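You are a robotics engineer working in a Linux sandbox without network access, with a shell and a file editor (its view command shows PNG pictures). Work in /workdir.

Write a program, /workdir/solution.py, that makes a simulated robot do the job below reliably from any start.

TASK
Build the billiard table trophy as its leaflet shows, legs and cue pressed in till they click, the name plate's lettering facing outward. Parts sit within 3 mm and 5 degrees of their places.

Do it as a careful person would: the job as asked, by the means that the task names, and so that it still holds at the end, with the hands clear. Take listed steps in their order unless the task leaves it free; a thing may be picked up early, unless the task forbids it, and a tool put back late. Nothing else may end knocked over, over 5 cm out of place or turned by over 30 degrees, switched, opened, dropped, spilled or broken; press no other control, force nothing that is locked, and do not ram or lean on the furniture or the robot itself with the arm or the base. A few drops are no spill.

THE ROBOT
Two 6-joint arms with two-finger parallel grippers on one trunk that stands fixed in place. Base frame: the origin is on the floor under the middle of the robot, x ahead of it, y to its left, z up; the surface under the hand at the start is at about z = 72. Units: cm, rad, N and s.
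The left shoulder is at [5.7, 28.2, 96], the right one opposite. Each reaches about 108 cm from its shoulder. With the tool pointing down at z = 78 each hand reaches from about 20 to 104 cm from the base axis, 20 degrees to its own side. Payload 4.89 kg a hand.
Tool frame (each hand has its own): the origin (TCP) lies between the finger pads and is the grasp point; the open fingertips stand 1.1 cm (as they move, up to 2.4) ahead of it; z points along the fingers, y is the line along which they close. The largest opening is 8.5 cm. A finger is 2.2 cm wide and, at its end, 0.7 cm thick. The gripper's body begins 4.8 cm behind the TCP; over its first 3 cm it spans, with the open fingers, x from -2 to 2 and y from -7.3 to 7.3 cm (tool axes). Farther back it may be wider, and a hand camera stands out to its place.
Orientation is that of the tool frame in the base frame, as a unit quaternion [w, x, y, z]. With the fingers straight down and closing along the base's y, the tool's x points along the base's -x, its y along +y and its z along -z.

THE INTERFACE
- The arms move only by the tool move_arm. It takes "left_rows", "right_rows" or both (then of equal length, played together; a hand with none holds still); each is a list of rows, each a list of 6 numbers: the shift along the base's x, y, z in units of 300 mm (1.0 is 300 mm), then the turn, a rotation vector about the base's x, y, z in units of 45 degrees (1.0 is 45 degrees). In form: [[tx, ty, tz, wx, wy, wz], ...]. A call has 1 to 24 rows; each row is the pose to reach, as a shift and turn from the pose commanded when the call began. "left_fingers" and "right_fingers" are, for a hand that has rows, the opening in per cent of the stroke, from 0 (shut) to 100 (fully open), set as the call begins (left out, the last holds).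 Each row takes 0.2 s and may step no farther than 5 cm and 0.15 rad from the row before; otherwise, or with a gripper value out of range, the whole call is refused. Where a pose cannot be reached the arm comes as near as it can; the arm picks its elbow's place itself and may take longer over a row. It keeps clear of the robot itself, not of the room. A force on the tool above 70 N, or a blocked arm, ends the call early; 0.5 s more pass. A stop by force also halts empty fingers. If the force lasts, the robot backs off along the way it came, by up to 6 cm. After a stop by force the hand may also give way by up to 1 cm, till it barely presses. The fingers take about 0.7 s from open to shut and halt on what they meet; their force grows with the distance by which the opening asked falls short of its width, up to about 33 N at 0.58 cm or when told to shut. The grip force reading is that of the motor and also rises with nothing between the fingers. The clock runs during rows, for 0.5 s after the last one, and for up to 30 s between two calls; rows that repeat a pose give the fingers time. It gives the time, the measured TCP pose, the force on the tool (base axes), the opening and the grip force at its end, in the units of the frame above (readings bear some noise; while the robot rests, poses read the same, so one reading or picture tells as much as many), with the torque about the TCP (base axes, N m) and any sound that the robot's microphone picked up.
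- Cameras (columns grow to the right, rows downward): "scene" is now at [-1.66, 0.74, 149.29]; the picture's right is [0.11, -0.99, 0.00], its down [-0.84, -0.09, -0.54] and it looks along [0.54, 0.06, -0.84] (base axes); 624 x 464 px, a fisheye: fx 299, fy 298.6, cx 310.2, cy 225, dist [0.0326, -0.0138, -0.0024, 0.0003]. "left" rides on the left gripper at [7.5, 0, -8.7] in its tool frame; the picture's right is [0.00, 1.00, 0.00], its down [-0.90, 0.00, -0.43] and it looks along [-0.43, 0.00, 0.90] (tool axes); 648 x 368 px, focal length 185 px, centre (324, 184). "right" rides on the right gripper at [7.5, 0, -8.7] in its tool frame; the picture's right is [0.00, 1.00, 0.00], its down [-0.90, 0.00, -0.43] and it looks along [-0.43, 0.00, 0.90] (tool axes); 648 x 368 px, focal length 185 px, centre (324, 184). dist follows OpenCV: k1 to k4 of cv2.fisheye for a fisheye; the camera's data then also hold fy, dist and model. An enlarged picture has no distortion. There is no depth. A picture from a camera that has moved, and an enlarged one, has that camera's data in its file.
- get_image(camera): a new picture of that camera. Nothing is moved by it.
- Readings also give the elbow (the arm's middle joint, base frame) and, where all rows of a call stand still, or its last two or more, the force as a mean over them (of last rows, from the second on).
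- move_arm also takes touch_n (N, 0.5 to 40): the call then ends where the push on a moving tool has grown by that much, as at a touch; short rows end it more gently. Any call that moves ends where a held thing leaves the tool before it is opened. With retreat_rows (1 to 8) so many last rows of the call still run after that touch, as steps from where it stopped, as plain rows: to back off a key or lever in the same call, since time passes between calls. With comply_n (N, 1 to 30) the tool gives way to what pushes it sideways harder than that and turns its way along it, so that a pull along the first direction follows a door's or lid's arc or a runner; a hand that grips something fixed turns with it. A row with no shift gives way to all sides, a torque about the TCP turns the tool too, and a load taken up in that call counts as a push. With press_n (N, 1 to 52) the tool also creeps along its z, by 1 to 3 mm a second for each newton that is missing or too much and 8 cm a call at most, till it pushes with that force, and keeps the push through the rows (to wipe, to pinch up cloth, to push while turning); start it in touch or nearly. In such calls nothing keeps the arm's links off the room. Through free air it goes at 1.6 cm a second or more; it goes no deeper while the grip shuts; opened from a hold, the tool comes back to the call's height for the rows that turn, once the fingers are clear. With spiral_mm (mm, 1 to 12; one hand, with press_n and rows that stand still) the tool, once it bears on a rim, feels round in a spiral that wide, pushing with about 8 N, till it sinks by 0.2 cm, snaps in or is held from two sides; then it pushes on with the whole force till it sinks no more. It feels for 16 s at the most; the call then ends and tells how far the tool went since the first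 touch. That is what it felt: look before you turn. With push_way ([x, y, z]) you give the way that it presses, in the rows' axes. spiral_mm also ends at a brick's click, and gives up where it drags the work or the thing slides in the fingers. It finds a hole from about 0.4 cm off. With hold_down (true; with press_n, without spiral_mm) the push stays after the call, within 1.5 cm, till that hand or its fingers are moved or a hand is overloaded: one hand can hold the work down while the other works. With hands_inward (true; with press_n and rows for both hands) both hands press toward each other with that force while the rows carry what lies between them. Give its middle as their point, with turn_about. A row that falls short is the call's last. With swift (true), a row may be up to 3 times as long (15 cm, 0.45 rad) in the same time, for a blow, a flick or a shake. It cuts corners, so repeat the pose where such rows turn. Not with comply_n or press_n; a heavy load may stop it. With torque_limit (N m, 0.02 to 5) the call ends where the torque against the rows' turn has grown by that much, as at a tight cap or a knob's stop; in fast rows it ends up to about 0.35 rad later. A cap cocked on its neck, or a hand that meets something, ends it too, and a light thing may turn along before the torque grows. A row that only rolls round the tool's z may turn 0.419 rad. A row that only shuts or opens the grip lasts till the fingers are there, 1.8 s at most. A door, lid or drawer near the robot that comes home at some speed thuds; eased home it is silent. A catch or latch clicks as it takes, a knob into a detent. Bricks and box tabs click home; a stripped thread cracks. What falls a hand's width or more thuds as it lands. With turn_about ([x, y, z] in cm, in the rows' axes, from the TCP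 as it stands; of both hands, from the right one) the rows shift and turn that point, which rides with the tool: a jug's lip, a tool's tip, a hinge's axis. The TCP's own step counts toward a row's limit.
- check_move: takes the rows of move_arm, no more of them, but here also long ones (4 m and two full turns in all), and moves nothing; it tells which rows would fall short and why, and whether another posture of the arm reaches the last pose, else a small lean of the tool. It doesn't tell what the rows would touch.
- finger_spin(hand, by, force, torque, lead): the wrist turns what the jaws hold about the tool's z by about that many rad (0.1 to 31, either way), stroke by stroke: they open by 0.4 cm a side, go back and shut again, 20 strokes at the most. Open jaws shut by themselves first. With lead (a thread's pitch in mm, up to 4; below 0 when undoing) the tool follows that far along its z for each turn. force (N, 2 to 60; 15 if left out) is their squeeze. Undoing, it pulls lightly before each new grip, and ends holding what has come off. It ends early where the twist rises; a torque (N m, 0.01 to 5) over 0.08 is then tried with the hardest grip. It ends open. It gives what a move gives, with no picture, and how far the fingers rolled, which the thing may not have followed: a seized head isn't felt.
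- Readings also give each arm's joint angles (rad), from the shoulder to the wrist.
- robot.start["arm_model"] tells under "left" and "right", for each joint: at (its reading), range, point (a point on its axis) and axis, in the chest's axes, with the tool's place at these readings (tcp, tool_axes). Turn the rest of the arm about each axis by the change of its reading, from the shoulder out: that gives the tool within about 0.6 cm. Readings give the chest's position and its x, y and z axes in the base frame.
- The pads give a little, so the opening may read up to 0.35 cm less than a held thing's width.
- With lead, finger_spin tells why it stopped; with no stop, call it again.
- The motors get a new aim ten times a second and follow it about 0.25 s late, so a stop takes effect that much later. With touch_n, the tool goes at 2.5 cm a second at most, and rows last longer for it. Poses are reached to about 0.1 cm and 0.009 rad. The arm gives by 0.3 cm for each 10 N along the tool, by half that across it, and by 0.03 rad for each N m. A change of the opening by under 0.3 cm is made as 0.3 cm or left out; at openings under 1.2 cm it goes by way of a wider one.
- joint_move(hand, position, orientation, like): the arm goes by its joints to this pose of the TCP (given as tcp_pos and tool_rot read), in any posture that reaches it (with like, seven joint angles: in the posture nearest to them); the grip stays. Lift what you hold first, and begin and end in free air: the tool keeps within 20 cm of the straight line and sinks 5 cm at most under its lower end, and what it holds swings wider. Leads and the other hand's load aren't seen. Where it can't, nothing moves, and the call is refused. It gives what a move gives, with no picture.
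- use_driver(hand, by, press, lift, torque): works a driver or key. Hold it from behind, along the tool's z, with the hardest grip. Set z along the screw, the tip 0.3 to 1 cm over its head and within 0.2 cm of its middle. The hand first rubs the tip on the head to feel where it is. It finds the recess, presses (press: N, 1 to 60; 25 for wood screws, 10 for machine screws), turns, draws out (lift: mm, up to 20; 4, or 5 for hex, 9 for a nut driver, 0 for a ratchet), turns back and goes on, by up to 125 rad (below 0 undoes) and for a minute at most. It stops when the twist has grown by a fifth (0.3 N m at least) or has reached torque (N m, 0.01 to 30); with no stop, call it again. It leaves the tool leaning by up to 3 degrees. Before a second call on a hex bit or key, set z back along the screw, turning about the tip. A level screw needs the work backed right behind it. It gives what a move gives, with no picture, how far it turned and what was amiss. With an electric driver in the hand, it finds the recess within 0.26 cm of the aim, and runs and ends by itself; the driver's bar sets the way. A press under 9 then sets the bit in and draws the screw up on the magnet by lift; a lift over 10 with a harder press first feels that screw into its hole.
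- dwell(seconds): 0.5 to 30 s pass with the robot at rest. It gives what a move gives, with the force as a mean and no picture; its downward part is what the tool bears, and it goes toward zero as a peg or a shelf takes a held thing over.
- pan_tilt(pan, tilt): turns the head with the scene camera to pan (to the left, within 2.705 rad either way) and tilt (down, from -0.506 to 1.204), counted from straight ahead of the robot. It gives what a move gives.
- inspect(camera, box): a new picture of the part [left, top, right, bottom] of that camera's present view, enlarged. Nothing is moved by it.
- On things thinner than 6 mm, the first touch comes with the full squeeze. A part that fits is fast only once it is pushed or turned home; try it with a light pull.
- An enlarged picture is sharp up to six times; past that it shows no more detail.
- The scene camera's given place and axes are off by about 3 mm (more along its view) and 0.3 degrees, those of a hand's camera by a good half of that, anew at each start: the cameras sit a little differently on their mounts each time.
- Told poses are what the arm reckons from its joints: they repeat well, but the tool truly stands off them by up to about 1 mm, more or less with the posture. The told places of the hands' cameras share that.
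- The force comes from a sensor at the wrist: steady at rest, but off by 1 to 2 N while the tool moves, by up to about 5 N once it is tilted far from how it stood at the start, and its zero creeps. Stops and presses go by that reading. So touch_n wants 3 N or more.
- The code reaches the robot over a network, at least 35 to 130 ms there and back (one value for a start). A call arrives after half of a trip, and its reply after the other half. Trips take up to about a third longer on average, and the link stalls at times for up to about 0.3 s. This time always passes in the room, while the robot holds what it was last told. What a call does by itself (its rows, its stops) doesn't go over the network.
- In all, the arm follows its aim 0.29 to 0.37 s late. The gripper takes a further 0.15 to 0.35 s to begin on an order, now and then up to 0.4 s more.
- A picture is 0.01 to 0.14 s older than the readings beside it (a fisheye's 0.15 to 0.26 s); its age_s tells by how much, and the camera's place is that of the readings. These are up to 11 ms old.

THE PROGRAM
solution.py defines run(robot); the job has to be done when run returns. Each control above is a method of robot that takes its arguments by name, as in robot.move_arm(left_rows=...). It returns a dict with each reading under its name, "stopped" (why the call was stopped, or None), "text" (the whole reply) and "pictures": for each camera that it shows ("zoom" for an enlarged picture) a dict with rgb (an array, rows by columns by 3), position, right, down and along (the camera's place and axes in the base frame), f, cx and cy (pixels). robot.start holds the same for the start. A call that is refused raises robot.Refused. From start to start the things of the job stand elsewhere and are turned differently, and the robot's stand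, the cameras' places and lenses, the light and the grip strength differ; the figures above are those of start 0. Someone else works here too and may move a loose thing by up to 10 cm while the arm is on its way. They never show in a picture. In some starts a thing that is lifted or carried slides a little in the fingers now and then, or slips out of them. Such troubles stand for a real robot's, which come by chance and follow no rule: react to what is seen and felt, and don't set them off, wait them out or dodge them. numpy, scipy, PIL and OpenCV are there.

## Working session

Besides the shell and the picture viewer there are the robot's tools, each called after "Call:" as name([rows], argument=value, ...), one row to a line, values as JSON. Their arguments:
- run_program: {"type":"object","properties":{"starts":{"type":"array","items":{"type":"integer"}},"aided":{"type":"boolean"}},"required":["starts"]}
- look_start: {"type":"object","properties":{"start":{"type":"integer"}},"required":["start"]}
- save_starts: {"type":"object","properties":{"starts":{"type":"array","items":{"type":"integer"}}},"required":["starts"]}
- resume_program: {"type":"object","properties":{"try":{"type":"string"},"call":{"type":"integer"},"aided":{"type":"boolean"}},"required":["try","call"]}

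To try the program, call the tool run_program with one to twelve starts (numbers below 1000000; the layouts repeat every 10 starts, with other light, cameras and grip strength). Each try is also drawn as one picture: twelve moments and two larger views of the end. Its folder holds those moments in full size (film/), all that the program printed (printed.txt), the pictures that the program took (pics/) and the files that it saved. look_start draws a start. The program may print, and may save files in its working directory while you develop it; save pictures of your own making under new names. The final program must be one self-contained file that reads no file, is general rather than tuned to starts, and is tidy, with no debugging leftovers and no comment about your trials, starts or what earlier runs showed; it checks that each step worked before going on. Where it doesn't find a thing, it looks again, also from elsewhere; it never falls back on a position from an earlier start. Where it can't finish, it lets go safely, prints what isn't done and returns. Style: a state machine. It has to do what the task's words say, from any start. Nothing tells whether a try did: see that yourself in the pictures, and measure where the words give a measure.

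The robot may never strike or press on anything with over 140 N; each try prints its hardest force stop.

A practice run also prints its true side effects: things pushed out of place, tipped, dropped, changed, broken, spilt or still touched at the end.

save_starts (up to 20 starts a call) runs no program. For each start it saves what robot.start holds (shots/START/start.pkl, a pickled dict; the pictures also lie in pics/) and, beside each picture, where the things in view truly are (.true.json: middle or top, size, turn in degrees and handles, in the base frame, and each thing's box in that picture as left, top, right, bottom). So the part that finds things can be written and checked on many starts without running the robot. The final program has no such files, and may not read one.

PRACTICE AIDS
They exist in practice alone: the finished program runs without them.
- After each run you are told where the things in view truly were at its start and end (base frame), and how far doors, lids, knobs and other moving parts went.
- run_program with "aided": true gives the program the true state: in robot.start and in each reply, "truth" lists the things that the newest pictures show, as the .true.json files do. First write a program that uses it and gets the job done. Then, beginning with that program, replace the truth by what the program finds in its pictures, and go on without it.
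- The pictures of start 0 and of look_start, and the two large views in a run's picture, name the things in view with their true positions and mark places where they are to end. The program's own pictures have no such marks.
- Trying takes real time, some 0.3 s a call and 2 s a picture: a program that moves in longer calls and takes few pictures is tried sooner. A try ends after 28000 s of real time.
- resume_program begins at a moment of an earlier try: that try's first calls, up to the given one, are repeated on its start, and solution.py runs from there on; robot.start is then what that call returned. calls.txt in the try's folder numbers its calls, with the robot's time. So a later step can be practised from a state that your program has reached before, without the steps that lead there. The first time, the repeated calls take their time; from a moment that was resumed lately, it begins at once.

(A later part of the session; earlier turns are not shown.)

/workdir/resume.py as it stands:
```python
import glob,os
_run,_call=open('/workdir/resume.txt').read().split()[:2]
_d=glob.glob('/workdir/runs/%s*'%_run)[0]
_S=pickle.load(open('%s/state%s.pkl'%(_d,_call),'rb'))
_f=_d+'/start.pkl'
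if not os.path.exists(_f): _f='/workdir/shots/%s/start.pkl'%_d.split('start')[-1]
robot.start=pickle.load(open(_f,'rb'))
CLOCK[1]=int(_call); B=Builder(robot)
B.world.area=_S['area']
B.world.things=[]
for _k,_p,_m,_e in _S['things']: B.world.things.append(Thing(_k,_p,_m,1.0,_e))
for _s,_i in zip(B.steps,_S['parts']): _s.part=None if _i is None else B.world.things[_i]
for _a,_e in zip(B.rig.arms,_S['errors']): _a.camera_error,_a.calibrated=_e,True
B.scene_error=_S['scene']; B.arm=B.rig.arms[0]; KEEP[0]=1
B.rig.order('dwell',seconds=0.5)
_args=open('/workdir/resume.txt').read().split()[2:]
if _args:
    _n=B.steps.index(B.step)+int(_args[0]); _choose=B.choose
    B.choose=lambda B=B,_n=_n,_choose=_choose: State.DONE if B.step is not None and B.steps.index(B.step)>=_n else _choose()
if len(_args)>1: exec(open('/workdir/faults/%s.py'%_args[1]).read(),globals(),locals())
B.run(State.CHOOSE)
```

```bash
cd /workdir; cat src/f_arm.py src/h_steps.py
```

```text
# ---------------------------------------------------------------------------- the hands and arms

DOWN = pose(turn=(0, np.pi, 0))
STROKE = 8.53
CAMERA = (7.5, 0, -8.7)
STIFFNESS = 33.0        # N for each cm that the arm gives along the tool
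UPPER_ARM, FOREARM, ARM_OFFSET, WRIST_SIDE, WRIST_LINK, TOOL_LENGTH = 42.5, 39.2, 13.4, 12.7, 10.0, 24.2


def tip_ahead(width):
    """How far the fingertips stand ahead of the TCP at this opening."""
    return np.sqrt(5.75 ** 2 - (3.7 - (STROKE - width) / 2) ** 2) - 3.3


@lru_cache(maxsize=None)
def hand_shapes(width):
    """Models of the fingers, of the links and body, and of the camera, in the tool's frame."""
    tip, gap = tip_ahead(width), width / 2
    fingers, body, camera = Shape(0.28), Shape(0.7), Shape(0.7)
    for frame in (np.eye(4), flat(0, 0, 0, np.pi)):
        fingers.box(both(1.1), (gap, gap + 0.7), (tip - 3.8, tip), BLACK, frame)
        fingers.box(both(0.75), (gap + 0.7, gap + 1.35), (tip - 3.0, tip - 0.7), BLACK, frame)
        body.box(both(1.0), (gap + 0.6, gap + 2.0), (tip - 3.9, tip - 3.0), BLACK, frame)
        body.box(both(1.4), (gap + 0.6, gap + 3.2), (tip - 5.6, tip - 3.9), BLACK, frame)
        body.box(both(1.4), (3.0, max(6.3, gap + 3.1)), (-9.0, tip - 5.4), BLACK, frame)
        knuckle = frame @ pose((0, 1.27, -7.7), (-np.arcsin((gap - 0.57) / 5.75), 0, 0))
        body.box(both(1.95), both(0.55), (2.0, 6.3), BLACK, knuckle)
    body.box(both(2.0), both(3.8), (-7.8, -4.8), BLACK).box(both(3.3), both(4.0), (-10.2, -7.8), BLACK)
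    body.lathe(0, 0, [(-19, 3.9), (-10.2, 3.9)], BLACK).box((-5.4, -3.5), both(1.8), (-12, -8.2), BLACK)
    camera.box((6.6, 9.8), both(1.4), (-11.4, -8.2), BLACK).box((3.5, 7), both(1.4), (-12.5, -10.5), BLACK)
    return fingers.done(), body.done(), camera.done()


@lru_cache(maxsize=None)
def hand_points(width):
    """Points all over the hand, each with the room that it wants round it."""
    return np.vstack([Shape.rows(shape.points, [room]) for shape, room in zip(hand_shapes(width), (0, 0.25, 0.4))])


def oriented(place, yaw, tilt=(0, 0, 0)):
    """The tool pointing down, turned by yaw and then tilted by a level rotation vector."""
    return pose(place, tilt) @ flat(0, 0, 0, yaw) @ DOWN


def yaw_and_tilt(T):
    axis = np.cross(-Z, T[:3, 2])
    tilt = unit(axis) * np.arctan2(np.linalg.norm(axis), -T[2, 2])
    return yaw_of(pose(turn=-tilt) @ T @ inv(DOWN)), tilt


def wrapped(angle):
    return (angle + np.pi) % (2 * np.pi) - np.pi


@dataclass
class Posture:
    stretch: float          # from the shoulder to the wrist
    spin: float             # of the last joint
    yaw: float              # of the tool, counted on the way that the last joint can turn
    links: np.ndarray       # balls that cover the wrist and forearm

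    @property
    def reached(self):
        return 25 < self.stretch < UPPER_ARM + FOREARM - 0.6 and abs(self.spin) < 3.0


class Interrupted(Exception):
    """A move did not go as planned: the arm met something, or its part left the fingers."""


class Rig:
    """The robot, its newest readings and a count of the snaps that it has heard."""

    def __init__(self, robot):
        self.robot, self.reading = robot, robot.start
        self.arms = [Arm(self, 'left', 1), Arm(self, 'right', -1)]
        self.bench = bench_colour(robot.start['pictures']['scene']['rgb'])
        self.snaps = 0
        self.mover = self.arms[0]           # the arm that was moved last

    def order(self, control, **arguments):
        if CLOCK[1] > 1400: raise SystemError('too many calls')  # DBG
        self.reading = getattr(self.robot, control)(**arguments)
        self.snaps += 'snap' in self.reading.get('heard', '')
        CLOCK[:] = self.reading['time_s'], CLOCK[1] + 1  # DBG
        if self.reading.get('heard'): note('    HEARD', self.reading['heard'])  # DBG
        if self.reading['stopped'] and 'as much as was asked' not in self.reading['stopped']: note('    STOP', self.reading['stopped'][:110])  # DBG
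        return self.reading

    def enlarged(self, camera, box):
        CLOCK[1] += 1  # DBG
        return self.robot.inspect(camera=camera, box=[int(edge) for edge in box])['pictures']['zoom']


class Arm:
    def __init__(self, rig, name, side):
        self.rig, self.name, self.side = rig, name, side
        self.shoulder = np.add(rig.reading['chest position'], rig.robot.start['arm_model'][name]['point'][0])
        self.parked = oriented((40, 62 * side, 112), 0)
        picture = rig.robot.start['pictures'][name]
        self.first_view = View(picture, bench_colour(picture['rgb']))
        self.mount = inv(self.pose) @ self.first_view.told
        self.camera_error = np.eye(4)
        self.calibrated = False
        self.loaded = False                 # it is meant to hold a part
        self.misses = []                    # grips that have failed since the last good one
        self.last_hold = None               # where it was last known to do so

    def reading(self, name):
        return self.rig.reading[f'{self.name}_{name}']

    @property
    def pose(self):
        return pose(self.reading('tcp_pos'), Rotation.from_quat(self.reading('tool_rot'), scalar_first=True).as_rotvec())

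    @property
    def width(self):
        return float(np.clip(self.reading('gripper_width'), 0, STROKE))

    @property
    def holding(self):
        return self.width > 0.2 and self.reading('grasp_force') > 8

    @property
    def solids(self):
        """The parts of the hand that may hide something from its camera."""
        fingers, body, _ = hand_shapes(round(self.width, 1))
        hand = fingers.solids + body.solids
        return Solids(self.pose @ hand.poses, hand.halves + 0.08, hand.kinds)

    def posture(self, T):
        along = T[:3, 2]
        centre = T[:3, 3] - TOOL_LENGTH * along
        x, y, _ = centre - self.shoulder
        heading = np.arctan2(y, x) + self.side * np.arcsin(ARM_OFFSET / max(np.hypot(x, y), ARM_OFFSET))
        across = np.array([-np.sin(heading), np.cos(heading), 0])
        link = unit(np.cross(along, across))
        bend = centre - WRIST_LINK * link
        wrist = bend + WRIST_SIDE * self.side * across
        stretch, out = np.linalg.norm(wrist - self.shoulder), unit(wrist - self.shoulder)
        part = (stretch ** 2 + UPPER_ARM ** 2 - FOREARM ** 2) / (2 * stretch)
        elbow = self.shoulder + part * out + np.sqrt(max(UPPER_ARM ** 2 - part ** 2, 0)) * np.cross(out, across)
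        spin = np.arctan2(np.cross(link, T[:3, 0]) @ along, -link @ T[:3, 0])
        joints = [centre + 5 * along, centre - 2 * along, bend - link, wrist + 2 * self.side * across]
        balls = np.vstack([joints, np.linspace(centre, bend, 3), np.linspace(bend, wrist, 4)[1:], np.linspace(wrist, elbow, 10)[1:]])
        return Posture(stretch, spin, heading + spin + wrapped(yaw_and_tilt(T)[0] - heading - spin), Shape.rows(balls, [5.2]))

    def between(self, A, B, step, turn_step=0.13):
        """Poses on the straight way from A (left out) to B."""
        yaws = np.array([self.posture(T).yaw for T in (A, B)])
        tilts = np.array([yaw_and_tilt(T)[1] for T in (A, B)])
        turn = abs(yaws[1] - yaws[0]) + np.linalg.norm(tilts[1] - tilts[0])
        count = max(1, int(np.ceil(max(np.linalg.norm(B[:3, 3] - A[:3, 3]) / step, turn / turn_step))))
        shares = np.column_stack([np.linspace(1, 0, count + 1), np.linspace(0, 1, count + 1)])[1:]
        return [oriented(share @ [A[:3, 3], B[:3, 3]], share @ yaws, share @ tilts) for share in shares]

    def play(self, poses, width=None, **options):
        """Goes through the poses, one to a row; gives the reason for a stop, if there was one."""
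        self.rig.mover = self
        while poses:
            start = self.pose
            shifts = np.array([T[:3, 3] - start[:3, 3] for T in poses[:24]])
            turns = np.array([turn_of(T @ inv(start)) for T in poses[:24]])
            count = 1 + np.argmax(np.append(np.linalg.norm(np.diff(turns, axis=0), axis=1) > 0.146, True))
            order, poses = {f'{self.name}_rows': np.hstack([shifts / 30, turns / deg(45)])[:count].tolist()}, poses[count:]
            if width is not None:
                order[f'{self.name}_fingers'] = float(np.clip(100 * width / STROKE, 0, 100))
            stop = self.rig.order('move_arm', **order, **options)['stopped']
            if self.loaded and (not self.holding or 'left the tool' in (stop or '')):
                self.last_hold = start
                raise Interrupted('it moved in the fingers')
            if stop:
                return stop
            width = None
        return None

    def through(self, corners, step):
        poses = []
        for A, B in zip([self.pose, *corners], corners):
            poses += self.between(A, B, step) + [B]
        return poses

    def go(self, poses, width=None, **options):
        if self.play(poses, width, **options):
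            raise Interrupted('the arm was stopped on its way')

    def move(self, *corners, width=None, step=3.5):
        """Goes through free air."""
        self.go(self.through(corners, step), width)

    def settle(self, target):
        """Takes out what the joints' friction has left of a move."""
        for _ in range(3):
            distance, angle = gap_between(self.pose, target)
            if distance + 4 * angle < 0.06 or self.play(self.between(self.pose, target, distance / 2 + 1e-6, 1)[:1] * 2):
                break

    def feel(self, target, force=4.0, step=0.2):
        """Goes straight toward the target, but only till something is touched."""
        return self.play(self.between(self.pose, target, step, 0.03), touch_n=force)

    def push(self, force):
        """Pushes down ever harder, till something snaps or the force is there, and eases off again."""
        snaps, zero = self.rig.snaps, self.reading('ft_force')[2]
        for _ in range(10):
            missing = force - self.reading('ft_force')[2] + zero
            note('    push', self.pose[2, 3], force - missing, self.width)  # DBG
            deeper = raised(self.pose, -min(missing / STIFFNESS, 0.5))
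            if self.rig.snaps > snaps or missing < 2 or self.play(self.between(self.pose, deeper, 0.1) + [deeper]):
                break
        self.move(raised(self.pose, (self.reading('ft_force')[2] - zero) / STIFFNESS), step=0.3)
        return self.rig.snaps > snaps

    def grip(self, width=None):
        """Sets the fingers with the arm at rest; with no width, it just takes new readings."""
        self.play([self.pose], width)

    def pixels(self, points):
        """Where the hand's camera has these points, and how far ahead of it they are."""
        seen = carry(inv(self.pose @ self.mount), points)
        depth = np.maximum(seen[:, 2:], 3)
        return self.first_view.centre + self.first_view.focal * seen[:, :2] / depth, depth

    def look(self, points, margin=1.0, tiles=1):
        """A view from the hand's camera that just holds these points, made of tiles x tiles enlarged pictures."""
        first, (pixels, depth) = self.first_view, self.pixels(points)
        spans = np.clip([pixels - first.focal * margin / depth, pixels + first.focal * margin / depth], 0, first.size)
        low, high = spans.min((0, 1)), spans.max((0, 1))
        size = first.size * max(1 / 6, *((high - low) / first.size))
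        corner = np.clip((low + high - size) / 2, 0, first.size - size)
        corners = [corner + size * cell / tiles for cell in product(range(tiles), repeat=2)]
        pictures = [self.rig.enlarged(self.name, [*np.floor(c), *np.minimum(np.ceil(c + size / tiles) + 1, first.size)]) for c in corners]
        return View(merged(pictures, pictures[0]['f']) if tiles > 1 else pictures[0], first.bench, self.camera_error, self.solids)


# ---------------------------------------------------------------------------- the leaflet

@dataclass(eq=False)
class Step:
    """One part of the trophy: its place on the plinth, and how far above that it starts to engage."""
    name: str
    kind: str
    seat: np.ndarray
    entry: float
    marks: tuple = ((0, 0, 0),)     # points of the part that must meet the work
    play: float = 0.15              # how far beside its place the part still finds its way in
    part: Thing = None
    home: bool = False              # it has clicked, or was felt to be all the way down
    failures: int = 0
    states: int = 0                 # how many the machine has gone through for it

    def misfit(self, T, goal):
        """How far the marks of a part at this pose are from their places."""
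        return carry(T, self.marks) - carry(goal, self.marks)


@lru_cache(maxsize=1)
def assembly(*steps):
    """The model of the plinth with these steps done."""
    shape = Shape().add(SHAPES['plinth'], np.eye(4))
    for step in steps:
        if step.kind not in BALLS:
            shape.add(SHAPES[step.kind], step.seat)
    shape.tag = len(steps) - 1  # DBG
    return shape.done()


def leaflet_steps():
    middle, beam_level, slate_level, rail_level = 1.4, 6.6, 8.2, 9.1
    steps = [Step(f'{depth} {side} leg', 'leg', flat(x, y, 1.4), 1.2)
             for (x, y), (depth, side) in zip(LEG_HOLES, product(('rear', 'front'), ('left', 'right')))]
    steps += [Step(f'{name} beam', 'beam', flat(0, y, beam_level), 1.0, ((-6.6, 0, 0), (6.6, 0, 0)))
              for name, y in (('rear', 5.8), ('front', -3.0))]
    steps += [Step(f'{name} slate', 'end slate', flat(x, middle, slate_level, yaw), 2.2, ((2.2, -4.4, 0), (2.2, 4.4, 0)))
              for name, x, yaw in (('left', -6, np.pi), ('right', 6, 0))]
    steps += [Step('middle slate', 'middle slate', flat(0, middle, slate_level), 0.9, ((0, -4.4, 0), (0, 4.4, 0)))]
    steps += [Step(f'{name} rail', 'short rail', flat(x, middle, rail_level, yaw), 1.3, ((-4.4, 0, 0), (4.4, 0, 0)))
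              for name, x, yaw in (('left', -8.2, -np.pi / 2), ('right', 8.2, np.pi / 2))]
    steps += [Step(f'{name} rail', 'long rail', flat(0, y, rail_level, yaw), 0.7, ((-8.2, 0, 0.7), (8.2, 0, 0.7)))
              for name, y, yaw in (('rear', 5.8, np.pi), ('front', -3.0, 0))]
    steps += [Step(kind, kind, flat(x, y, rail_level + 0.85), 0.9) for kind, x, y in zip(BALLS, (-5, 0, 5), (2.8, middle, 0))]
    steps += [Step('cue', 'cue', flat(*CUE_HOLE, 1.4), 1.2)]
    return steps + [Step('name plate', 'plate', flat(0, SLOT_Y, 1.2), 1.4, ((-3, 0, 0), (3, 0, 0)), 0.045)]
```

```bash
cd /workdir; cat src/g_plan.py
```

```text
# ---------------------------------------------------------------------------- grips and paths

TWO_WAYS = ('beam', 'middle slate')


@dataclass
class Hold:
    """Where the pads meet a part, in the part's frame."""
    point: tuple
    axis: np.ndarray
    width: float
    depth: float = 1.2          # how far at most the fingertips go past the point
    cost: float = 0.0
    leeway: float = 0.0         # how far beside the pads' middle the point may lie


@dataclass
class Pick:
    """A pose in which the hand can close on a part, and the part's pose in the hand then.

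    With a stroke, the fingers are shut and push the part along that way instead.
    """
    arm: Arm
    thing: Thing
    tool: np.ndarray
    opening: float
    width: float
    held: np.ndarray
    cost: float
    stroke: np.ndarray = None

    def backed(self, distance):
        """The tool's pose so far back on the way in: upward, but keeping the part between the fingers."""
        closing = self.tool[:3, 1]
        return shifted(self.tool, distance * unit(Z - closing * closing[2]))


@dataclass
class Place:
    """The pose at which the hand lets go of a part: drop above the part's goal."""
    goal: np.ndarray
    drop: float
    cost: float
    held: np.ndarray            # the part's pose in the hand that this was planned for

    def tool(self, held, height=0.0):
        return raised(self.goal, height) @ inv(held)


def holds(thing):
    kind, shape = thing.kind, thing.shape
    up = thing.pose[2, :3]
    round_about = [flat(0, 0, 0, yaw)[:3, 0] @ thing.pose[:3, :3] for yaw in np.arange(12) * deg(15)]
    if kind in BALLS:
        return [Hold((0, 0, 0), axis, 2.2, 0.55, leeway=0.4) for axis in round_about]
    if kind in TURNED:
        stands = up[2] > 0.7
        axes = [unit(axis * [1, 1, 0]) for axis in round_about] if stands else [unit(np.cross(Z, up))]
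        if kind == 'cue':
            return [Hold((0, 0, 9.0), axis, 0.95, 1.3) if stands else Hold((0, 0, 5.3), axis, 1.12) for axis in axes]
        others = [] if stands else [Hold((0, 0, 3.4), axes[0], 2.27, 1.0, 1.5), Hold((0, 0, 3.1), Z, 6.2, 0.8, 2.5, 0.45)]
        return [Hold((0, 0, 4.35), axis, 2.27, 1.0) for axis in axes] + others
    if kind == 'plate':
        return [Hold((0, 0, 2.9), X, 8.0, 1.0)]
    width, centre = shape.high - shape.low, shape.middle
    if 'slate' in kind:
        return [Hold((0, y, 0.6), X, width[0], cost=0.5 * abs(y)) for y in (0, -1.5, 1.5)]
    return [Hold((x, centre[1], 0.9), Y, width[1], cost=0.5 * abs(x)) for x in np.arange(-2, 3) * width[0] / 9]


def hand_balls(arm, tool, width, posture=None):
    points = hand_points(round(width, 1))
    return np.vstack([np.column_stack([carry(tool, points[:, :3]), points[:, 3]]), (posture or arm.posture(tool)).links])


def released(width):
    """The opening at which the fingers are clear of a part this wide."""
    return min(width + 0.5, STROKE)


def strain(posture):
    return 0.5 * max(0, posture.stretch - 76) + 3 * max(0, abs(posture.spin) - 2.6)


def tightness(room):
    return 5 * max(0.0, 0.6 - room)


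def grips(thing):
    """Ways to close on the part: cost, pose of the tool, opening, width and the part's pose in the hand."""
    floor, found = max(thing.points[:, 2].min(), BENCH_Z), []
    lies = thing.kind in TURNED + ('plate',) and thing.pose[2, 2] < 0.7
    levels = {'middle slate': [(0.42, 0)], 'end slate': [(0.22, 0)], 'plate': [(0.05, 0)], 'cue': [(0.12, 0)]}.get(
        thing.kind, [(0.22, 0)] if thing.kind in BALLS + TURNED else [(0.25, 0), (0.75, 1.5)])
    for hold in holds(thing):
        point, axis = carry(thing.pose, hold.point), thing.pose[:3, :3] @ hold.axis
        if abs(axis[2]) > 0.5:
            continue
        tip = tip_ahead(hold.width)
        raising = lies and not hold.leeway
        tilts = (0, 12, 22, 30, 38, 45, 52, 60) if raising else (0,) if thing.kind == 'cue' else (0, 12, 24, 36, 48)
        sideways = [(0, 0, 0, 0)]       # lean toward a finger, twist, shift along the pads, cost
        if hold.leeway:
            sideways += [(0, 0, shift, 1.0) for shift in both(hold.leeway)]
        if thing.kind in BALLS:
            sideways += [(lean, 0, 0, 2.5) for lean in both(12)]
        elif hold.width < 2.5 and (lies or thing.kind not in TURNED):
            sideways += [(lean, 0, 0, 2.5) for lean in both(9)]
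        if 'slate' in thing.kind:
            sideways += [(0, twist, 0, 0.4 * abs(twist)) for twist in (-9, -5, 5, 9)]
        for closing in (axis, -axis):
            straight = np.eye(4)
            straight[:3, 2] = unit(closing * closing[2] - Z)
            straight[:3, 0], straight[:3, 1], straight[:3, 3] = np.cross(closing, straight[:3, 2]), closing, point
            for tilt in sorted({sign * tilt for tilt in tilts for sign in (-1, 1)}):
                for (lean, twist, shift, side_cost), (level, level_cost) in product(sideways, levels):
                    pad = pose((0.7 * np.sin(deg(tilt)) + shift, 0, hold.depth - tip))
                    tool = straight @ flat(0, 0, 0, deg(twist)) @ pose(turn=(0, deg(tilt), 0)) @ pose(turn=(deg(lean), 0, 0)) @ pad
                    corners = [(x, y, tip) for x in both(1.1) for y in both(hold.width / 2 + 1.0)]
                    back = pose((0, 0, min(0, (floor + level - carry(tool, corners)[:, 2].min()) / tool[2, 2])))
                    if hold.leeway and (abs(pad[0, 3]) > 0.65 or hold.depth + back[2, 3] < 0.25):
                        continue
                    held = inv(straight @ pose(turn=(0, deg(tilt), 0)) @ pad @ back) @ thing.pose
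                    cost = hold.cost + side_cost + level_cost + 0.04 * abs(abs(tilt) - 45 * raising)
                    cost += 3 * (thing.kind == 'leg' and abs(unit(carry(inv(held), CAMERA) - thing.shape.middle)[2]) > 0.89)
                    for play, play_cost in ((0.9, 0), (0.45, 0.8)):
                        opening = min(hold.width + play + 0.05 * abs(twist), STROKE)
                        found.append((cost + play_cost, tool @ back, opening, hold.width, held))
    return sorted(found, key=lambda grip: grip[0])


def variants(kind, goal, held):
    """The poses of the part that all count as the goal."""
    if kind in BALLS:
        ways = product(yaw_of(goal) + np.arange(8) * deg(45), deg([0, -20, 20]), (0, -0.25, 0.25))
        tools = [oriented(goal[:3, 3], yaw) @ pose((0, beside, 0), (0, tilt, 0)) for yaw, tilt, beside in ways]
        return [tool @ pose(turn=turn_of(held)) for tool in tools]
    turns = np.arange(24) * deg(15) if kind in TURNED else (0, np.pi) if kind in TWO_WAYS else (0,)
    return [goal @ flat(0, 0, 0, turn) for turn in turns]


def best_place(arm, kind, held, width, goals, obstacles):
    """The best way to set the held part down at one of the goals, or None."""
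    options = []
    for goal in goals:
        for variant in variants(kind, goal, held):
            tool = variant @ inv(held)
            if -tool[2, 2] > np.cos(deg(62)) and abs(tool[2, 1]) < 0.2:
                postures = [arm.posture(raised(tool, height)) for height in (0, 5)]
                if all(posture.reached for posture in postures):
                    cost = max(map(strain, postures)) + 0.15 * abs(postures[0].spin) + 1.5 * (1 + tool[2, 2])
                    options.append((cost + np.linalg.norm(variant[:3, 3] - goal[:3, 3]), variant, tool))
    best, opening = None, released(width)
    for cost, variant, tool in sorted(options, key=lambda option: option[0]):
        if best and best.cost <= cost:
            break
        for drop in (0.25, 0.4, 0.55, 0.7) if kind in BALLS else (0, 0.2, 0.4, 0.6) if 'slate' in kind else (0,):
            room = obstacles.clearance(hand_balls(arm, raised(tool, drop), opening))
            if room > 0.1:
                beside = obstacles.only(obstacles.bounds[1][:, 2] > hand_balls(arm, raised(tool, drop), width)[:, 2].min())
                room = min(beside.clearance(hand_balls(arm, raised(tool, drop + rise), opening)) for rise in (0, 2, 4))
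                points = carry(raised(variant, 2.0), SHAPES[kind].points[::8])
                unseen = hidden_share(points, carry(raised(tool, 2.0), CAMERA), obstacles)
                total = cost + 2 * drop + tightness(room) + 6 * unseen
                if room > 0.1 and (best is None or total < best.cost):
                    best = Place(variant, drop, total, held)
                break
    return best


def covered(thing, others):
    """Whether one of the others lies on the thing."""
    solids = solids_of(others)
    solids = solids.only(solids.bounds[1][:, 2] > thing.points[:, 2].min() + 0.35)
    return thing.kind not in IN_HOLDER and solids.clearance(Shape.rows(thing.points + 0.9 * Z, [0])) < -0.25


def hidden_share(points, eye, obstacles):
    return obstacles.near(points[0], 16).hide(points, eye).mean()


def best_pick(arms, thing, goals, obstacles, limit=np.inf):
    """The best way to take the part so that it can be set down at one of the goals, or None."""
    least = -0.3 if thing.hemmed else 0.03 if thing.exact else -0.2
    beside = obstacles.only(obstacles.bounds[1][:, 2] > thing.points[:, 2].min() + 0.35)
    best, places = None, {}
    for cost, tool, opening, width, held in grips(thing):
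        for arm in arms:
            blame = sum(max(0, 1 - change_between(tool, miss) / 5) for miss in arm.misses)
            pick = Pick(arm, thing, tool, opening, width, held, cost + 4 * blame + 0.02 * abs(tool[1, 3] - 25 * arm.side))
            if pick.cost >= limit or blame > 1.2:
                continue
            way = [pick.backed(distance) for distance in (0, 2, 4.5)]
            postures = [arm.posture(T) for T in way]
            pick.cost += max(map(strain, postures))
            if pick.cost >= limit or not all(posture.reached for posture in postures):
                continue
            hand = hand_balls(arm, tool, opening, postures[0])
            if obstacles.clearance(hand, 0.5) < least:
                continue
            blocking = beside.only(beside.bounds[1][:, 2] > hand[:, 2].min())
            room = min(blocking.clearance(hand_balls(arm, T, opening, posture), 0.6) for T, posture in zip(way, postures))
            pick.cost += tightness(room) + 3 * hidden_share(thing.points[::8], carry(way[1], CAMERA), beside)
            if room < least or pick.cost >= limit:
                continue
            key = (arm, width, *held_key(thing.kind, held))
            if key not in places:
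                places[key] = best_place(arm, thing.kind, held, width, goals, obstacles)
            if places[key] and pick.cost + places[key].cost < limit:
                pick.cost += places[key].cost
                best, limit = pick, pick.cost
    return best


def strokes(arms, thing, beside, area):
    """For each way in which the part can be pushed: its yaw, and for each cm of it how hemmed in the part is there."""
    def hemmed(shift):
        middle = thing.middle + shift
        above = np.array([(*middle + height * Z, radius) for height, radius in ((7, 5.5), (13, 8))])
        stretch = min(arm.posture(oriented(middle + 2 * Z, 0)).stretch for arm in arms)
        return 0.3 * max(0, stretch - 77) - beside.clearance(above, 3.0)

    walls = [yaw_of(T) for T in beside.near(thing.middle, thing.shape.size + 2).poses] + list(deg([0, 30, 60]))
    for yaw in np.add.outer(np.unique(np.round(np.mod(walls, np.pi / 2), 2)), np.arange(4) * np.pi / 2).ravel():
        rooms, costs = [], []
        for shift in np.arange(17)[:, None] * flat(0, 0, 0, yaw)[:3, 0]:
            rooms.append(beside.clearance(Shape.rows(thing.points + shift, [0]), 3.0))
            if rooms[-1] < min(rooms[0], 0) - 0.15 or np.any(((thing.points + shift)[:, :2] < area[0] + 4) & (shift[:2] < 0)):
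                break
            costs.append(hemmed(shift) - rooms[-1] + 0.1 * len(costs))
        yield yaw, np.array(costs) - costs[0]


def best_nudge(arms, thing, obstacles, area):
    """The best way to push a hemmed-in part along to where there is room round it, or None."""
    floor, fingers, best = thing.points[:, 2].min(), hand_shapes(0.0)[0].points, None
    limit = 1.0 if thing.hemmed else -0.2
    beside = obstacles.only(obstacles.bounds[1][:, 2] > floor + 0.35)
    ways = sorted(strokes(arms, thing, beside, area), key=lambda way: way[1].min())
    for (yaw, costs), tilt, spin, side, arm in product(ways, (0, -20, 20, -38, 38), np.arange(8) * deg(45), (0, -0.7, 0.7), arms):
        cost = 0.02 * abs(tilt) + 0.3 * abs(np.sin(2 * spin)) + 0.1 * abs(side)
        if costs.min() + cost >= limit:
            continue
        way, across = flat(0, 0, 0, yaw)[:3, :2].T
        tool = oriented(thing.middle + side * across, yaw + spin) @ pose(turn=(0, deg(tilt), 0)) @ pose(-tip_ahead(0.0) * Z)
        tool = raised(tool, floor + 0.3 - carry(tool, fingers)[:, 2].min())
        if not arm.posture(tool).reached:
            continue
        while thing.solids.clearance(Shape.rows(carry(tool, fingers), [0])) < -0.1:
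            tool = shifted(tool, -0.3 * way)
        tips = carry(tool, fingers[fingers[:, 2] > tip_ahead(0.0) - 1])
        cost += 0.5 * max(0, (tips @ way).max() - (thing.points @ way).min())       # beside the part, the fingers wedge it
        while thing.solids.clearance(Shape.rows(carry(tool, fingers), [0])) < 0.35:
            tool = shifted(tool, -0.3 * way)
        path = [raised(tool, 5), raised(tool, 2.5)] + [shifted(tool, length * way) for length in range(costs.argmin() + 1)]
        free = list(takewhile(lambda T: arm.posture(T).reached and beside.clearance(hand_balls(arm, T, 0.0), 0.3) > 0.15, path))
        if len(free) > 4:
            length = 2 + costs[2:len(free) - 2].argmin()
            if costs[length] + cost < limit:
                best = Pick(arm, thing, tool, 0.0, 0.0, np.eye(4), costs[length] + cost, (length + 0.3) * way)
                limit = best.cost
    return best


def held_key(kind, held):
    """What tells one way of holding from another, leaving out turns that the part does not show."""
    return np.round(held[:3, 3:] if kind in BALLS else held[:3, 2:] if kind in TURNED else held[:3], 1).ravel()


def within_reach(arm, T):
    """The pose, drawn toward the shoulder as far as is needed."""
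    for _ in range(40):
        if arm.posture(T).stretch < UPPER_ARM + FOREARM - 1.5:
            break
        T = shifted(T, unit((arm.shoulder - T[:3, 3]) * [1, 1, 0]))
    return T


def room_for(arm, T, load, obstacles):
    """The room round the arm and its load (balls in the tool's frame); over the bench, some is kept for things not known."""
    posture = arm.posture(T)
    balls = np.vstack([np.column_stack([carry(T, load[:, :3]), load[:, 3]]), posture.links])
    return obstacles.clearance(balls), (balls[:, 2] - balls[:, 3]).min() - BENCH_Z - 2.4, 20 * (UPPER_ARM + FOREARM - 0.3 - posture.stretch)


def route(arm, start, goal, load, obstacles):
    """Corners of a low, free path for the arm and its load, and what room it lacks."""
    def room(T):
        return min(room_for(arm, T, load, obstacles))

    def lack(corners, worst):
        most = 0.0
        for A, B in zip([start] + corners, corners):
            for T in arm.between(A, B, 2.0, 0.2):
                wanted = min([1.8] + [free - 0.15 + 0.25 * change_between(T, end) for end, free in ends])
                most = max(most, wanted - room(T))
                if most >= worst:
                    return most
        return most

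    ends = [(start, room(start)), (goal, room(goal))]
    low, best = min(start[2, 3], goal[2, 3]), ([goal], np.inf)
    for rise, pull in sorted(product(range(0, 33, 3), (0, 10, 22)), key=lambda way: way[0] + 0.8 * way[1]):
        up, over = (within_reach(arm, raised(T, low + rise - T[2, 3])) if T[2, 3] < low + rise - 0.5 else None for T in (start, goal))
        corners = [up, over, goal]
        if pull:
            way = arm.between(start if up is None else up, goal if over is None else over, 2.0)
            corners.insert(1, shifted(way[len(way) // 2], -pull * X))
        corners = [corner for corner in corners if corner is not None]
        lacking = lack(corners, best[1])
        if lacking < best[1]:
            best = corners, lacking
        if lacking <= 0:
            break
    return best
```

```bash
cd /workdir; sed -n 1,300p src/i_build.py
```

```text
# ---------------------------------------------------------------------------- the job

class State(Enum):
    SURVEY = auto()         # find the things with the head's camera
    CALIBRATE = auto()      # measure how the hands' cameras sit
    CHOOSE = auto()         # plan the next part's grip, or clear the way for it
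    SEARCH = auto()         # look for a missing part with a hand's camera
    APPROACH = auto()       # measure the part from close by
    NUDGE = auto()          # push a hemmed-in part to where it can be gripped
    GRASP = auto()
    CARRY = auto()
    ALIGN = auto()          # measure the held part against the work
    INSERT = auto()
    RELEASE = auto()
    PRESS = auto()
    CHECK = auto()          # measure the part in its place
    SET_ASIDE = auto()      # lay the held part on a spare place
    RECOVER = auto()        # after a slip or a knock
    REVIEW = auto()         # look over the whole trophy
    DONE = auto()


HEAD_AIM = (0.08, 0.82)
SURVEY_TILES = [(90, 60, 470, 440)] + [(u, v, u + 124, v + 124) for v in (240, 128) for u in (126, 354, 240)]
MOST_FAILURES, MOST_STATES = 18, 200        # for one part
GRIP_STORIES = [
    # how far a held part may have moved along and about the tool's axes, and how much that is favoured
    ([0.05, 0.1, 0.05, 0.015, 0.008, 0.015], 1.15),
    ([0.5, 0.1, 0.5, 0.015, 0.01, 0.015], 1.07),
    ([0.7, 0.1, 0.7, 0.03, 0.15, 0.03], 1.0),
]
TRIES = [(0, 0), (0, 0), (1, 0), (-1, 0), (2, 0), (-2, 0), (0, 1), (0, -1), (3, 0), (-3, 0)]


class Builder:
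    """The state machine: each state is a method that does its work and names the next state."""

    def __init__(self, robot):
        self.rig, self.world, self.steps = Rig(robot), World(), leaflet_steps()
        self.scene_error = np.eye(4)
        self.scene = self.arm = self.part = self.pick = self.place = None
        self.spots = []                     # where to look for a missing part
        self.aside = False                  # the part is taken only to get it out of the way
        self.tries = 0

    def run(self, state=State.SURVEY):
        while state is not State.DONE and (self.step or self.steps[-1]).states < MOST_STATES:
            (self.step or self.steps[-1]).states += 1
            note('==', state.name, self.step.name if self.step and state is State.CHOOSE else '')  # DBG
            if state is State.CHOOSE and self.plinth.exact: pickle.dump(dict(area=self.world.area, things=[(t.kind, t.pose, t.merit, t.exact) for t in self.world.things], parts=[self.world.things.index(s.part) if s.part else None for s in self.steps], errors=[a.camera_error for a in self.rig.arms], scene=self.scene_error, bench=self.rig.bench, views=[a.first_view.bench for a in self.rig.arms]), open('state%d.pkl' % CLOCK[1], 'wb'))  # DBG
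            try:
                state = getattr(self, state.name.lower())()
            except (Interrupted, self.rig.robot.Refused) as trouble:
                state = self.failed(trouble, State.RECOVER)
        self.finish()

    # ---- what is known

    @property
    def step(self):
        return next((step for step in self.steps if step.part is None), None)

    @property
    def plinth(self):
        return self.world.named('plinth')[0]

    @property
    def work(self):
        return self.world.named('plinth') + [step.part for step in self.steps if step.part]

    @property
    def goal(self):
        return self.plinth.pose @ self.step.seat

    def loose(self, *kinds):
        kinds = kinds or {step.kind for step in self.steps}
        return [thing for thing in self.world.named(*kinds) if thing not in self.work]

    def failed(self, why, state):
        """Counts a failure, and names the state that deals with it, or the way out after too many."""
        step = self.step or self.steps[-1]
        print(f'{step.name}: {why}')
        note('!!', why)  # DBG
        step.failures += 1
        if step.failures <= MOST_FAILURES:
            return state
        loaded = self.arm is not None and self.arm.loaded and self.arm.holding
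        return State.SET_ASIDE if loaded and step.failures <= MOST_FAILURES + 2 else State.DONE

    def missed(self, thing, why):
        """Strikes out a thing that is not where it should be, and has it searched for round there."""
        self.world.things.remove(thing)
        self.spots = [thing.middle]
        return self.failed(why, State.SEARCH)

    # ---- measuring

    def move_work(self, T):
        if self.place:
            self.place.goal = T @ inv(self.plinth.pose) @ self.place.goal
        self.plinth.pose = T
        for step in self.steps:
            if step.part:
                step.part.pose = T @ step.seat

    def measure_work(self, views):
        shape = assembly(*[step for step in self.steps if step.part])
        guess = flat(*self.plinth.pose[:2, 3], BENCH_Z, yaw_of(self.plinth.pose))
        for slack in (0.3, 1.5):
            sigma = [slack, slack, 0.08, 0.003, 0.003, slack / 20]
            fit = fit_shape(shape, guess, views, sigma, solids_of(self.world.but(*self.work)))
            note('  work q', fit.quality, 'moved', (inv(self.plinth.pose) @ fit.pose))  # DBG
            if fit.quality > 0.6:
                self.move_work(fit.pose)
                return True
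        return False

    def measure_loose(self, thing, views, tilted=True):
        """Measures a thing from close by: as lying where it was found or, if that fits badly, as raised or tilted."""
        others, swing = self.world.but(thing), 1.2 / thing.shape.size
        fits = [judged(thing.kind, thing.pose, views, [slack, slack, 0.06, 0.004, 0.004, slack * swing], others) for slack in (0.15, 0.5)]
        found = max(fits, key=lambda fit: fit.merit)
        if thing.kind in BALLS:
            found.pose = ball_at_rest(found, views[0].eye, self.world.obstacles(thing))
        elif tilted:
            free = judged(thing.kind, found.pose, views, [0.4, 0.4, 0.35, 0.06, 0.06, 0.5 * swing], others)
            note('  near', thing.kind, found.pose, 'merit', found.merit, 'moved', found.middle - thing.middle, 'free', free.merit, free.middle - found.middle)  # DBG
            propped = solids_of(others).clearance(Shape.rows(free.points, [0])) < 0.4
            found = free if free.merit > (1.1 if propped else 1.4) * found.merit else found
        if thing.kind in BALLS: note('  near', thing.kind, found.pose, 'merit', found.merit, 'moved', found.middle - thing.middle)  # DBG
        if found.merit > 0.35:
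            thing.pose, thing.exact = found.pose, True
        return found.merit > 0.35

    def visible(self, thing):
        """The share of the thing that the working hand's camera has in sight."""
        arm, points = self.arm, thing.points[::8]
        hidden = (self.world.obstacles(thing).near(thing.middle, 25) + arm.solids).hide(points, carry(arm.pose, CAMERA))
        return np.mean(~hidden & arm.first_view.shows(arm.pixels(points)[0]))

    def still_there(self):
        """Whether the part between the open fingers lies as it did when the grip was planned."""
        part = self.part
        found = judged(part.kind, part.pose, [self.arm.look(part.points, 1.5)], [0.2, 0.2, 0.1, 0.02, 0.02, 0.02], self.world.but(part))
        note('  there', found.merit, found.seen, found.middle - part.middle)  # DBG
        return found.seen < 0.25 or (found.merit > 0.3 and np.linalg.norm(found.middle - part.middle) < 0.5)

    def measure_held(self, swung=True):
        """Brings the held part's pose in the hand up to date; gives the view if it showed the part.

        With swung, a part that fits badly is also sought as turned far round between the pads.
        """
        arm, part, others = self.arm, self.part, self.world.but(self.part)
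        part.pose = arm.pose @ self.pick.held
        frame = arm.pose @ pose((0, 0, tip_ahead(arm.width) - 0.6))
        view = arm.look(part.points, 1.5)
        fits = [judged(part.kind, part.pose, [view], sigma, others, frame) for sigma, _ in GRIP_STORIES]
        found = fits[np.argmax([fit.merit * favour for fit, (_, favour) in zip(fits, GRIP_STORIES)])]
        note('  held', fits.index(found), np.array([f.merit for f in fits]), inv(frame) @ found.pose @ inv(part.pose) @ frame)  # DBG
        if found.merit < 0.55 and swung:
            wide = arm.look(part.points, 4.5)
            swings = [0] if part.kind in BALLS else deg(np.arange(-56, 57, 14))
            guesses = [frame @ pose(turn=(0, swing, 0)) @ inv(frame) @ part.pose for swing in swings]
            fits = [judged(part.kind, guess, [wide], [0.8, 0.15, 0.8, 0.07, 0.1, 0.07], others, frame) for guess in guesses]
            best = max(fits, key=lambda fit: fit.merit * (not overlaps(fit, others)) * (1 - 0.2 * gap_between(fit.pose, part.pose)[1]))
            note('  wide', np.array([f.merit for f in fits]), inv(frame) @ best.pose @ inv(part.pose) @ frame)  # DBG
            if best.merit > 1.2 * found.merit and change_between(best.pose, found.pose) > 0.5:
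                view = arm.look(best.points, 1.5)
                found = judged(part.kind, best.pose, [view], [0.3, 0.1, 0.3, 0.03, 0.05, 0.03], others, frame)
                note('  held again', found.merit, inv(frame) @ found.pose @ inv(part.pose) @ frame)  # DBG
        if found.merit < 0.35:
            arm.grip()
            return None
        part.pose, self.pick.held = found.pose, inv(arm.pose) @ found.pose
        return view

    def gauge(self, swung=True):
        """Measures the held part and, from the same place, the work."""
        view = self.measure_held(swung)
        return view is not None and self.measure_work([self.arm.look(np.vstack([self.part.points, self.plinth.points]), 0.5), view])

    # ---- ways through the air

    def travel(self, arm, goal, width=None):
        """Takes the hand to the goal, the other one having made room."""
        for other in self.rig.arms:
            if other is not arm and gap_between(other.pose, other.parked)[0] > 2:
                self.follow(other, other.parked)
        self.follow(arm, goal, width)

    def follow(self, arm, goal, width=None):
        points = carry(self.pick.held, self.part.shape.points[::3]) if arm.loaded else np.zeros((0, 3))
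        widths = [arm.width] if width is None else frange(arm.width, width, 3.0)
        load = np.vstack([hand_points(w) for w in set(np.round(widths, 1))] + [np.column_stack([points, 0.12 * np.linalg.norm(points, axis=1)])])
        obstacles = self.world.obstacles(self.part if arm.loaded else None)
        corners, lack = route(arm, arm.pose, goal, load, obstacles)
        if lack > 0.5: note('  route', len(corners), 'top', max(c[2, 3] for c in corners), 'lack', lack, goal)  # DBG
        poses = arm.through(corners, 3.5 if not arm.loaded else 1.5 if self.part.kind in BALLS else 2.5)
        for tight, rows in groupby(poses, lambda T: room_for(arm, T, load, obstacles)[0] < 0.6):
            arm.go(list(rows), width, **({'touch_n': 8.0} if tight else {}))

    def lookout(self, arm, tool, width):
        """The tool's pose, raised till the hand is well clear."""
        obstacles = self.world.obstacles()
        for height in range(25):
            T = within_reach(arm, raised(tool, height))
            if obstacles.clearance(hand_balls(arm, T, width)) > 1.2:
                break
        return T

    def view_from_above(self, arm, spot, height, spin=0, tilt=0):
        """Takes the open hand to where its camera looks down on the spot."""
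        yaw = deg(spin) - arm.posture(oriented(spot, 0)).spin
        tool = oriented(spot, yaw) @ pose(turn=(0, deg(tilt), 0)) @ pose((-2, 0, -height))
        self.travel(arm, self.lookout(arm, tool, STROKE), STROKE)

    def let_go(self):
        """Opens the fingers just enough, and draws them up clear of the part."""
        arm, part = self.arm, self.part
        arm.loaded = part.exact = False
        arm.grip(released(arm.width))
        arm.move(raised(arm.pose, max(4.5, part.points[:, 2].max() - arm.pose[2, 3] + 3.5)), step=0.6)

    # ---- planning

    def cheapest(self, parts, goals, arms=None, *left_out):
        """The best pick of any of the parts, for the goals or, with none given, for a spare place."""
        best = None
        for part in parts:
            if not covered(part, self.world.but(part, *self.work, *left_out)):
                best = best_pick(arms or self.rig.arms, part, goals or self.spare_places(part),
                                 self.world.obstacles(part, *left_out), best.cost if best else np.inf) or best
        return best

    def clearing(self, parts):
        """A pick that frees one of the parts or its place: of a loose thing in the way, or of the part itself."""
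        for count, part in product((1, 2, 4), parts):
            points = np.vstack([part.points, Thing(part.kind, self.goal).points])
            others = [other for other in self.loose() if other is not part and other.kind not in ('cue', 'plate')]
            others = sorted(others, key=lambda other: other.solids.distances(points).min())[:4]
            for group in [[other] for other in others] if count == 1 else [others[:count]]:
                pick = self.cheapest([part], [self.goal], None, *group) and self.cheapest(group, None)
                if pick:
                    return pick
        return self.cheapest(parts, None) or next(filter(None, map(self.nudging, parts)), None)

    def nudging(self, part, arms=None):
        return None if part.kind in BALLS else best_nudge(arms or self.rig.arms, part, self.world.obstacles(part), self.world.area)

    def spare_places(self, thing):
        """Poses in which the thing can wait: a ball in a hole of the holder, all else on a free part of the bench."""
        others = solids_of(self.world.but(thing, *self.world.named('holder')))
        seats = [holder.pose @ seat for holder in self.world.named('holder') for seat in IN_HOLDER[BALLS[0]]]
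        seats = [seat for seat in seats if thing.kind in BALLS and others.distances(seat[None, :3, 3]).min() > 2.5]
        places = bench_grid([self.world.area[0] + 12, (80, 45)], 4.0).reshape(-1, 3)
        room = solids_of(self.world.but(thing)).distances(places + Z).min(0)
        fitness = np.minimum(room, thing.shape.size + 7) - 0.04 * np.linalg.norm(places - thing.middle, axis=1)
        rest = resting(thing.kind, LYING if thing.kind in TURNED else UPRIGHT)
        return seats or [flat(*places[fitness.argmax()], yaw) @ rest for yaw in np.arange(8) * deg(45)]

    def aim(self, height):
        """The tool's pose that has the part so far above its place, or beside it after a failed try."""
        tool = self.place.tool(self.pick.held, height)
        across = unit(tool[:3, 1] * [1, 1, 0])
        return shifted(tool, self.step.play * np.dot(TRIES[self.tries], [np.cross(Z, across), across]))

    def height_left(self):
        """How far the held part is above where it is let go."""
        return self.step.misfit(self.arm.pose @ self.pick.held, self.place.goal)[:, 2].max() - self.place.drop

    # ---- the states

    def survey(self):
        for arm in self.rig.arms:
            if self.world.things:
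                self.follow(arm, arm.parked)
            else:
                arm.move(raised(arm.pose, arm.parked[2, 3] - arm.pose[2, 3]), arm.parked)
        self.rig.order('pan_tilt', pan=HEAD_AIM[0], tilt=HEAD_AIM[1])
        self.rig.order('dwell', seconds=0.5)
        tiles = [self.rig.enlarged('scene', box) for box in SURVEY_TILES]
        self.scene = View(merged(tiles, 1400), self.rig.bench, self.scene_error)
        if not self.world.things:
            self.world.area = bench_area(self.scene)
        self.world.forget_moved(self.scene, self.world.but(*self.work))
        known = list(self.world.things)  # DBG
        doubtful = self.world.discover(self.scene, self.world.area)
        note('  ', ' '.join('%s(%.0f %.0f %.0f)%.0f' % (t.kind[:2] + t.kind[-1], *t.middle, 100 * t.merit) for t in self.world.but(*known)))  # DBG
        KEEP[0] = 1  # DBG
        self.spots = [thing.middle for thing in doubtful if self.step and thing.kind == self.step.kind][:4]
        self.spots += self.world.sweep(self.scene.eye)
        if not self.world.named('plinth'):
            return self.failed('the plinth is not to be seen', State.SURVEY)
        return State.CHOOSE if all(arm.calibrated for arm in self.rig.arms) else State.CALIBRATE

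    def calibrate(self):
        before = self.plinth.middle
        for arm in self.rig.arms:
            views, fits = [], []
            for height, spin, tilt in ((13, -110, 0), (11, 0, 0), (9, 0, -25), (13, 110, 0)):
```

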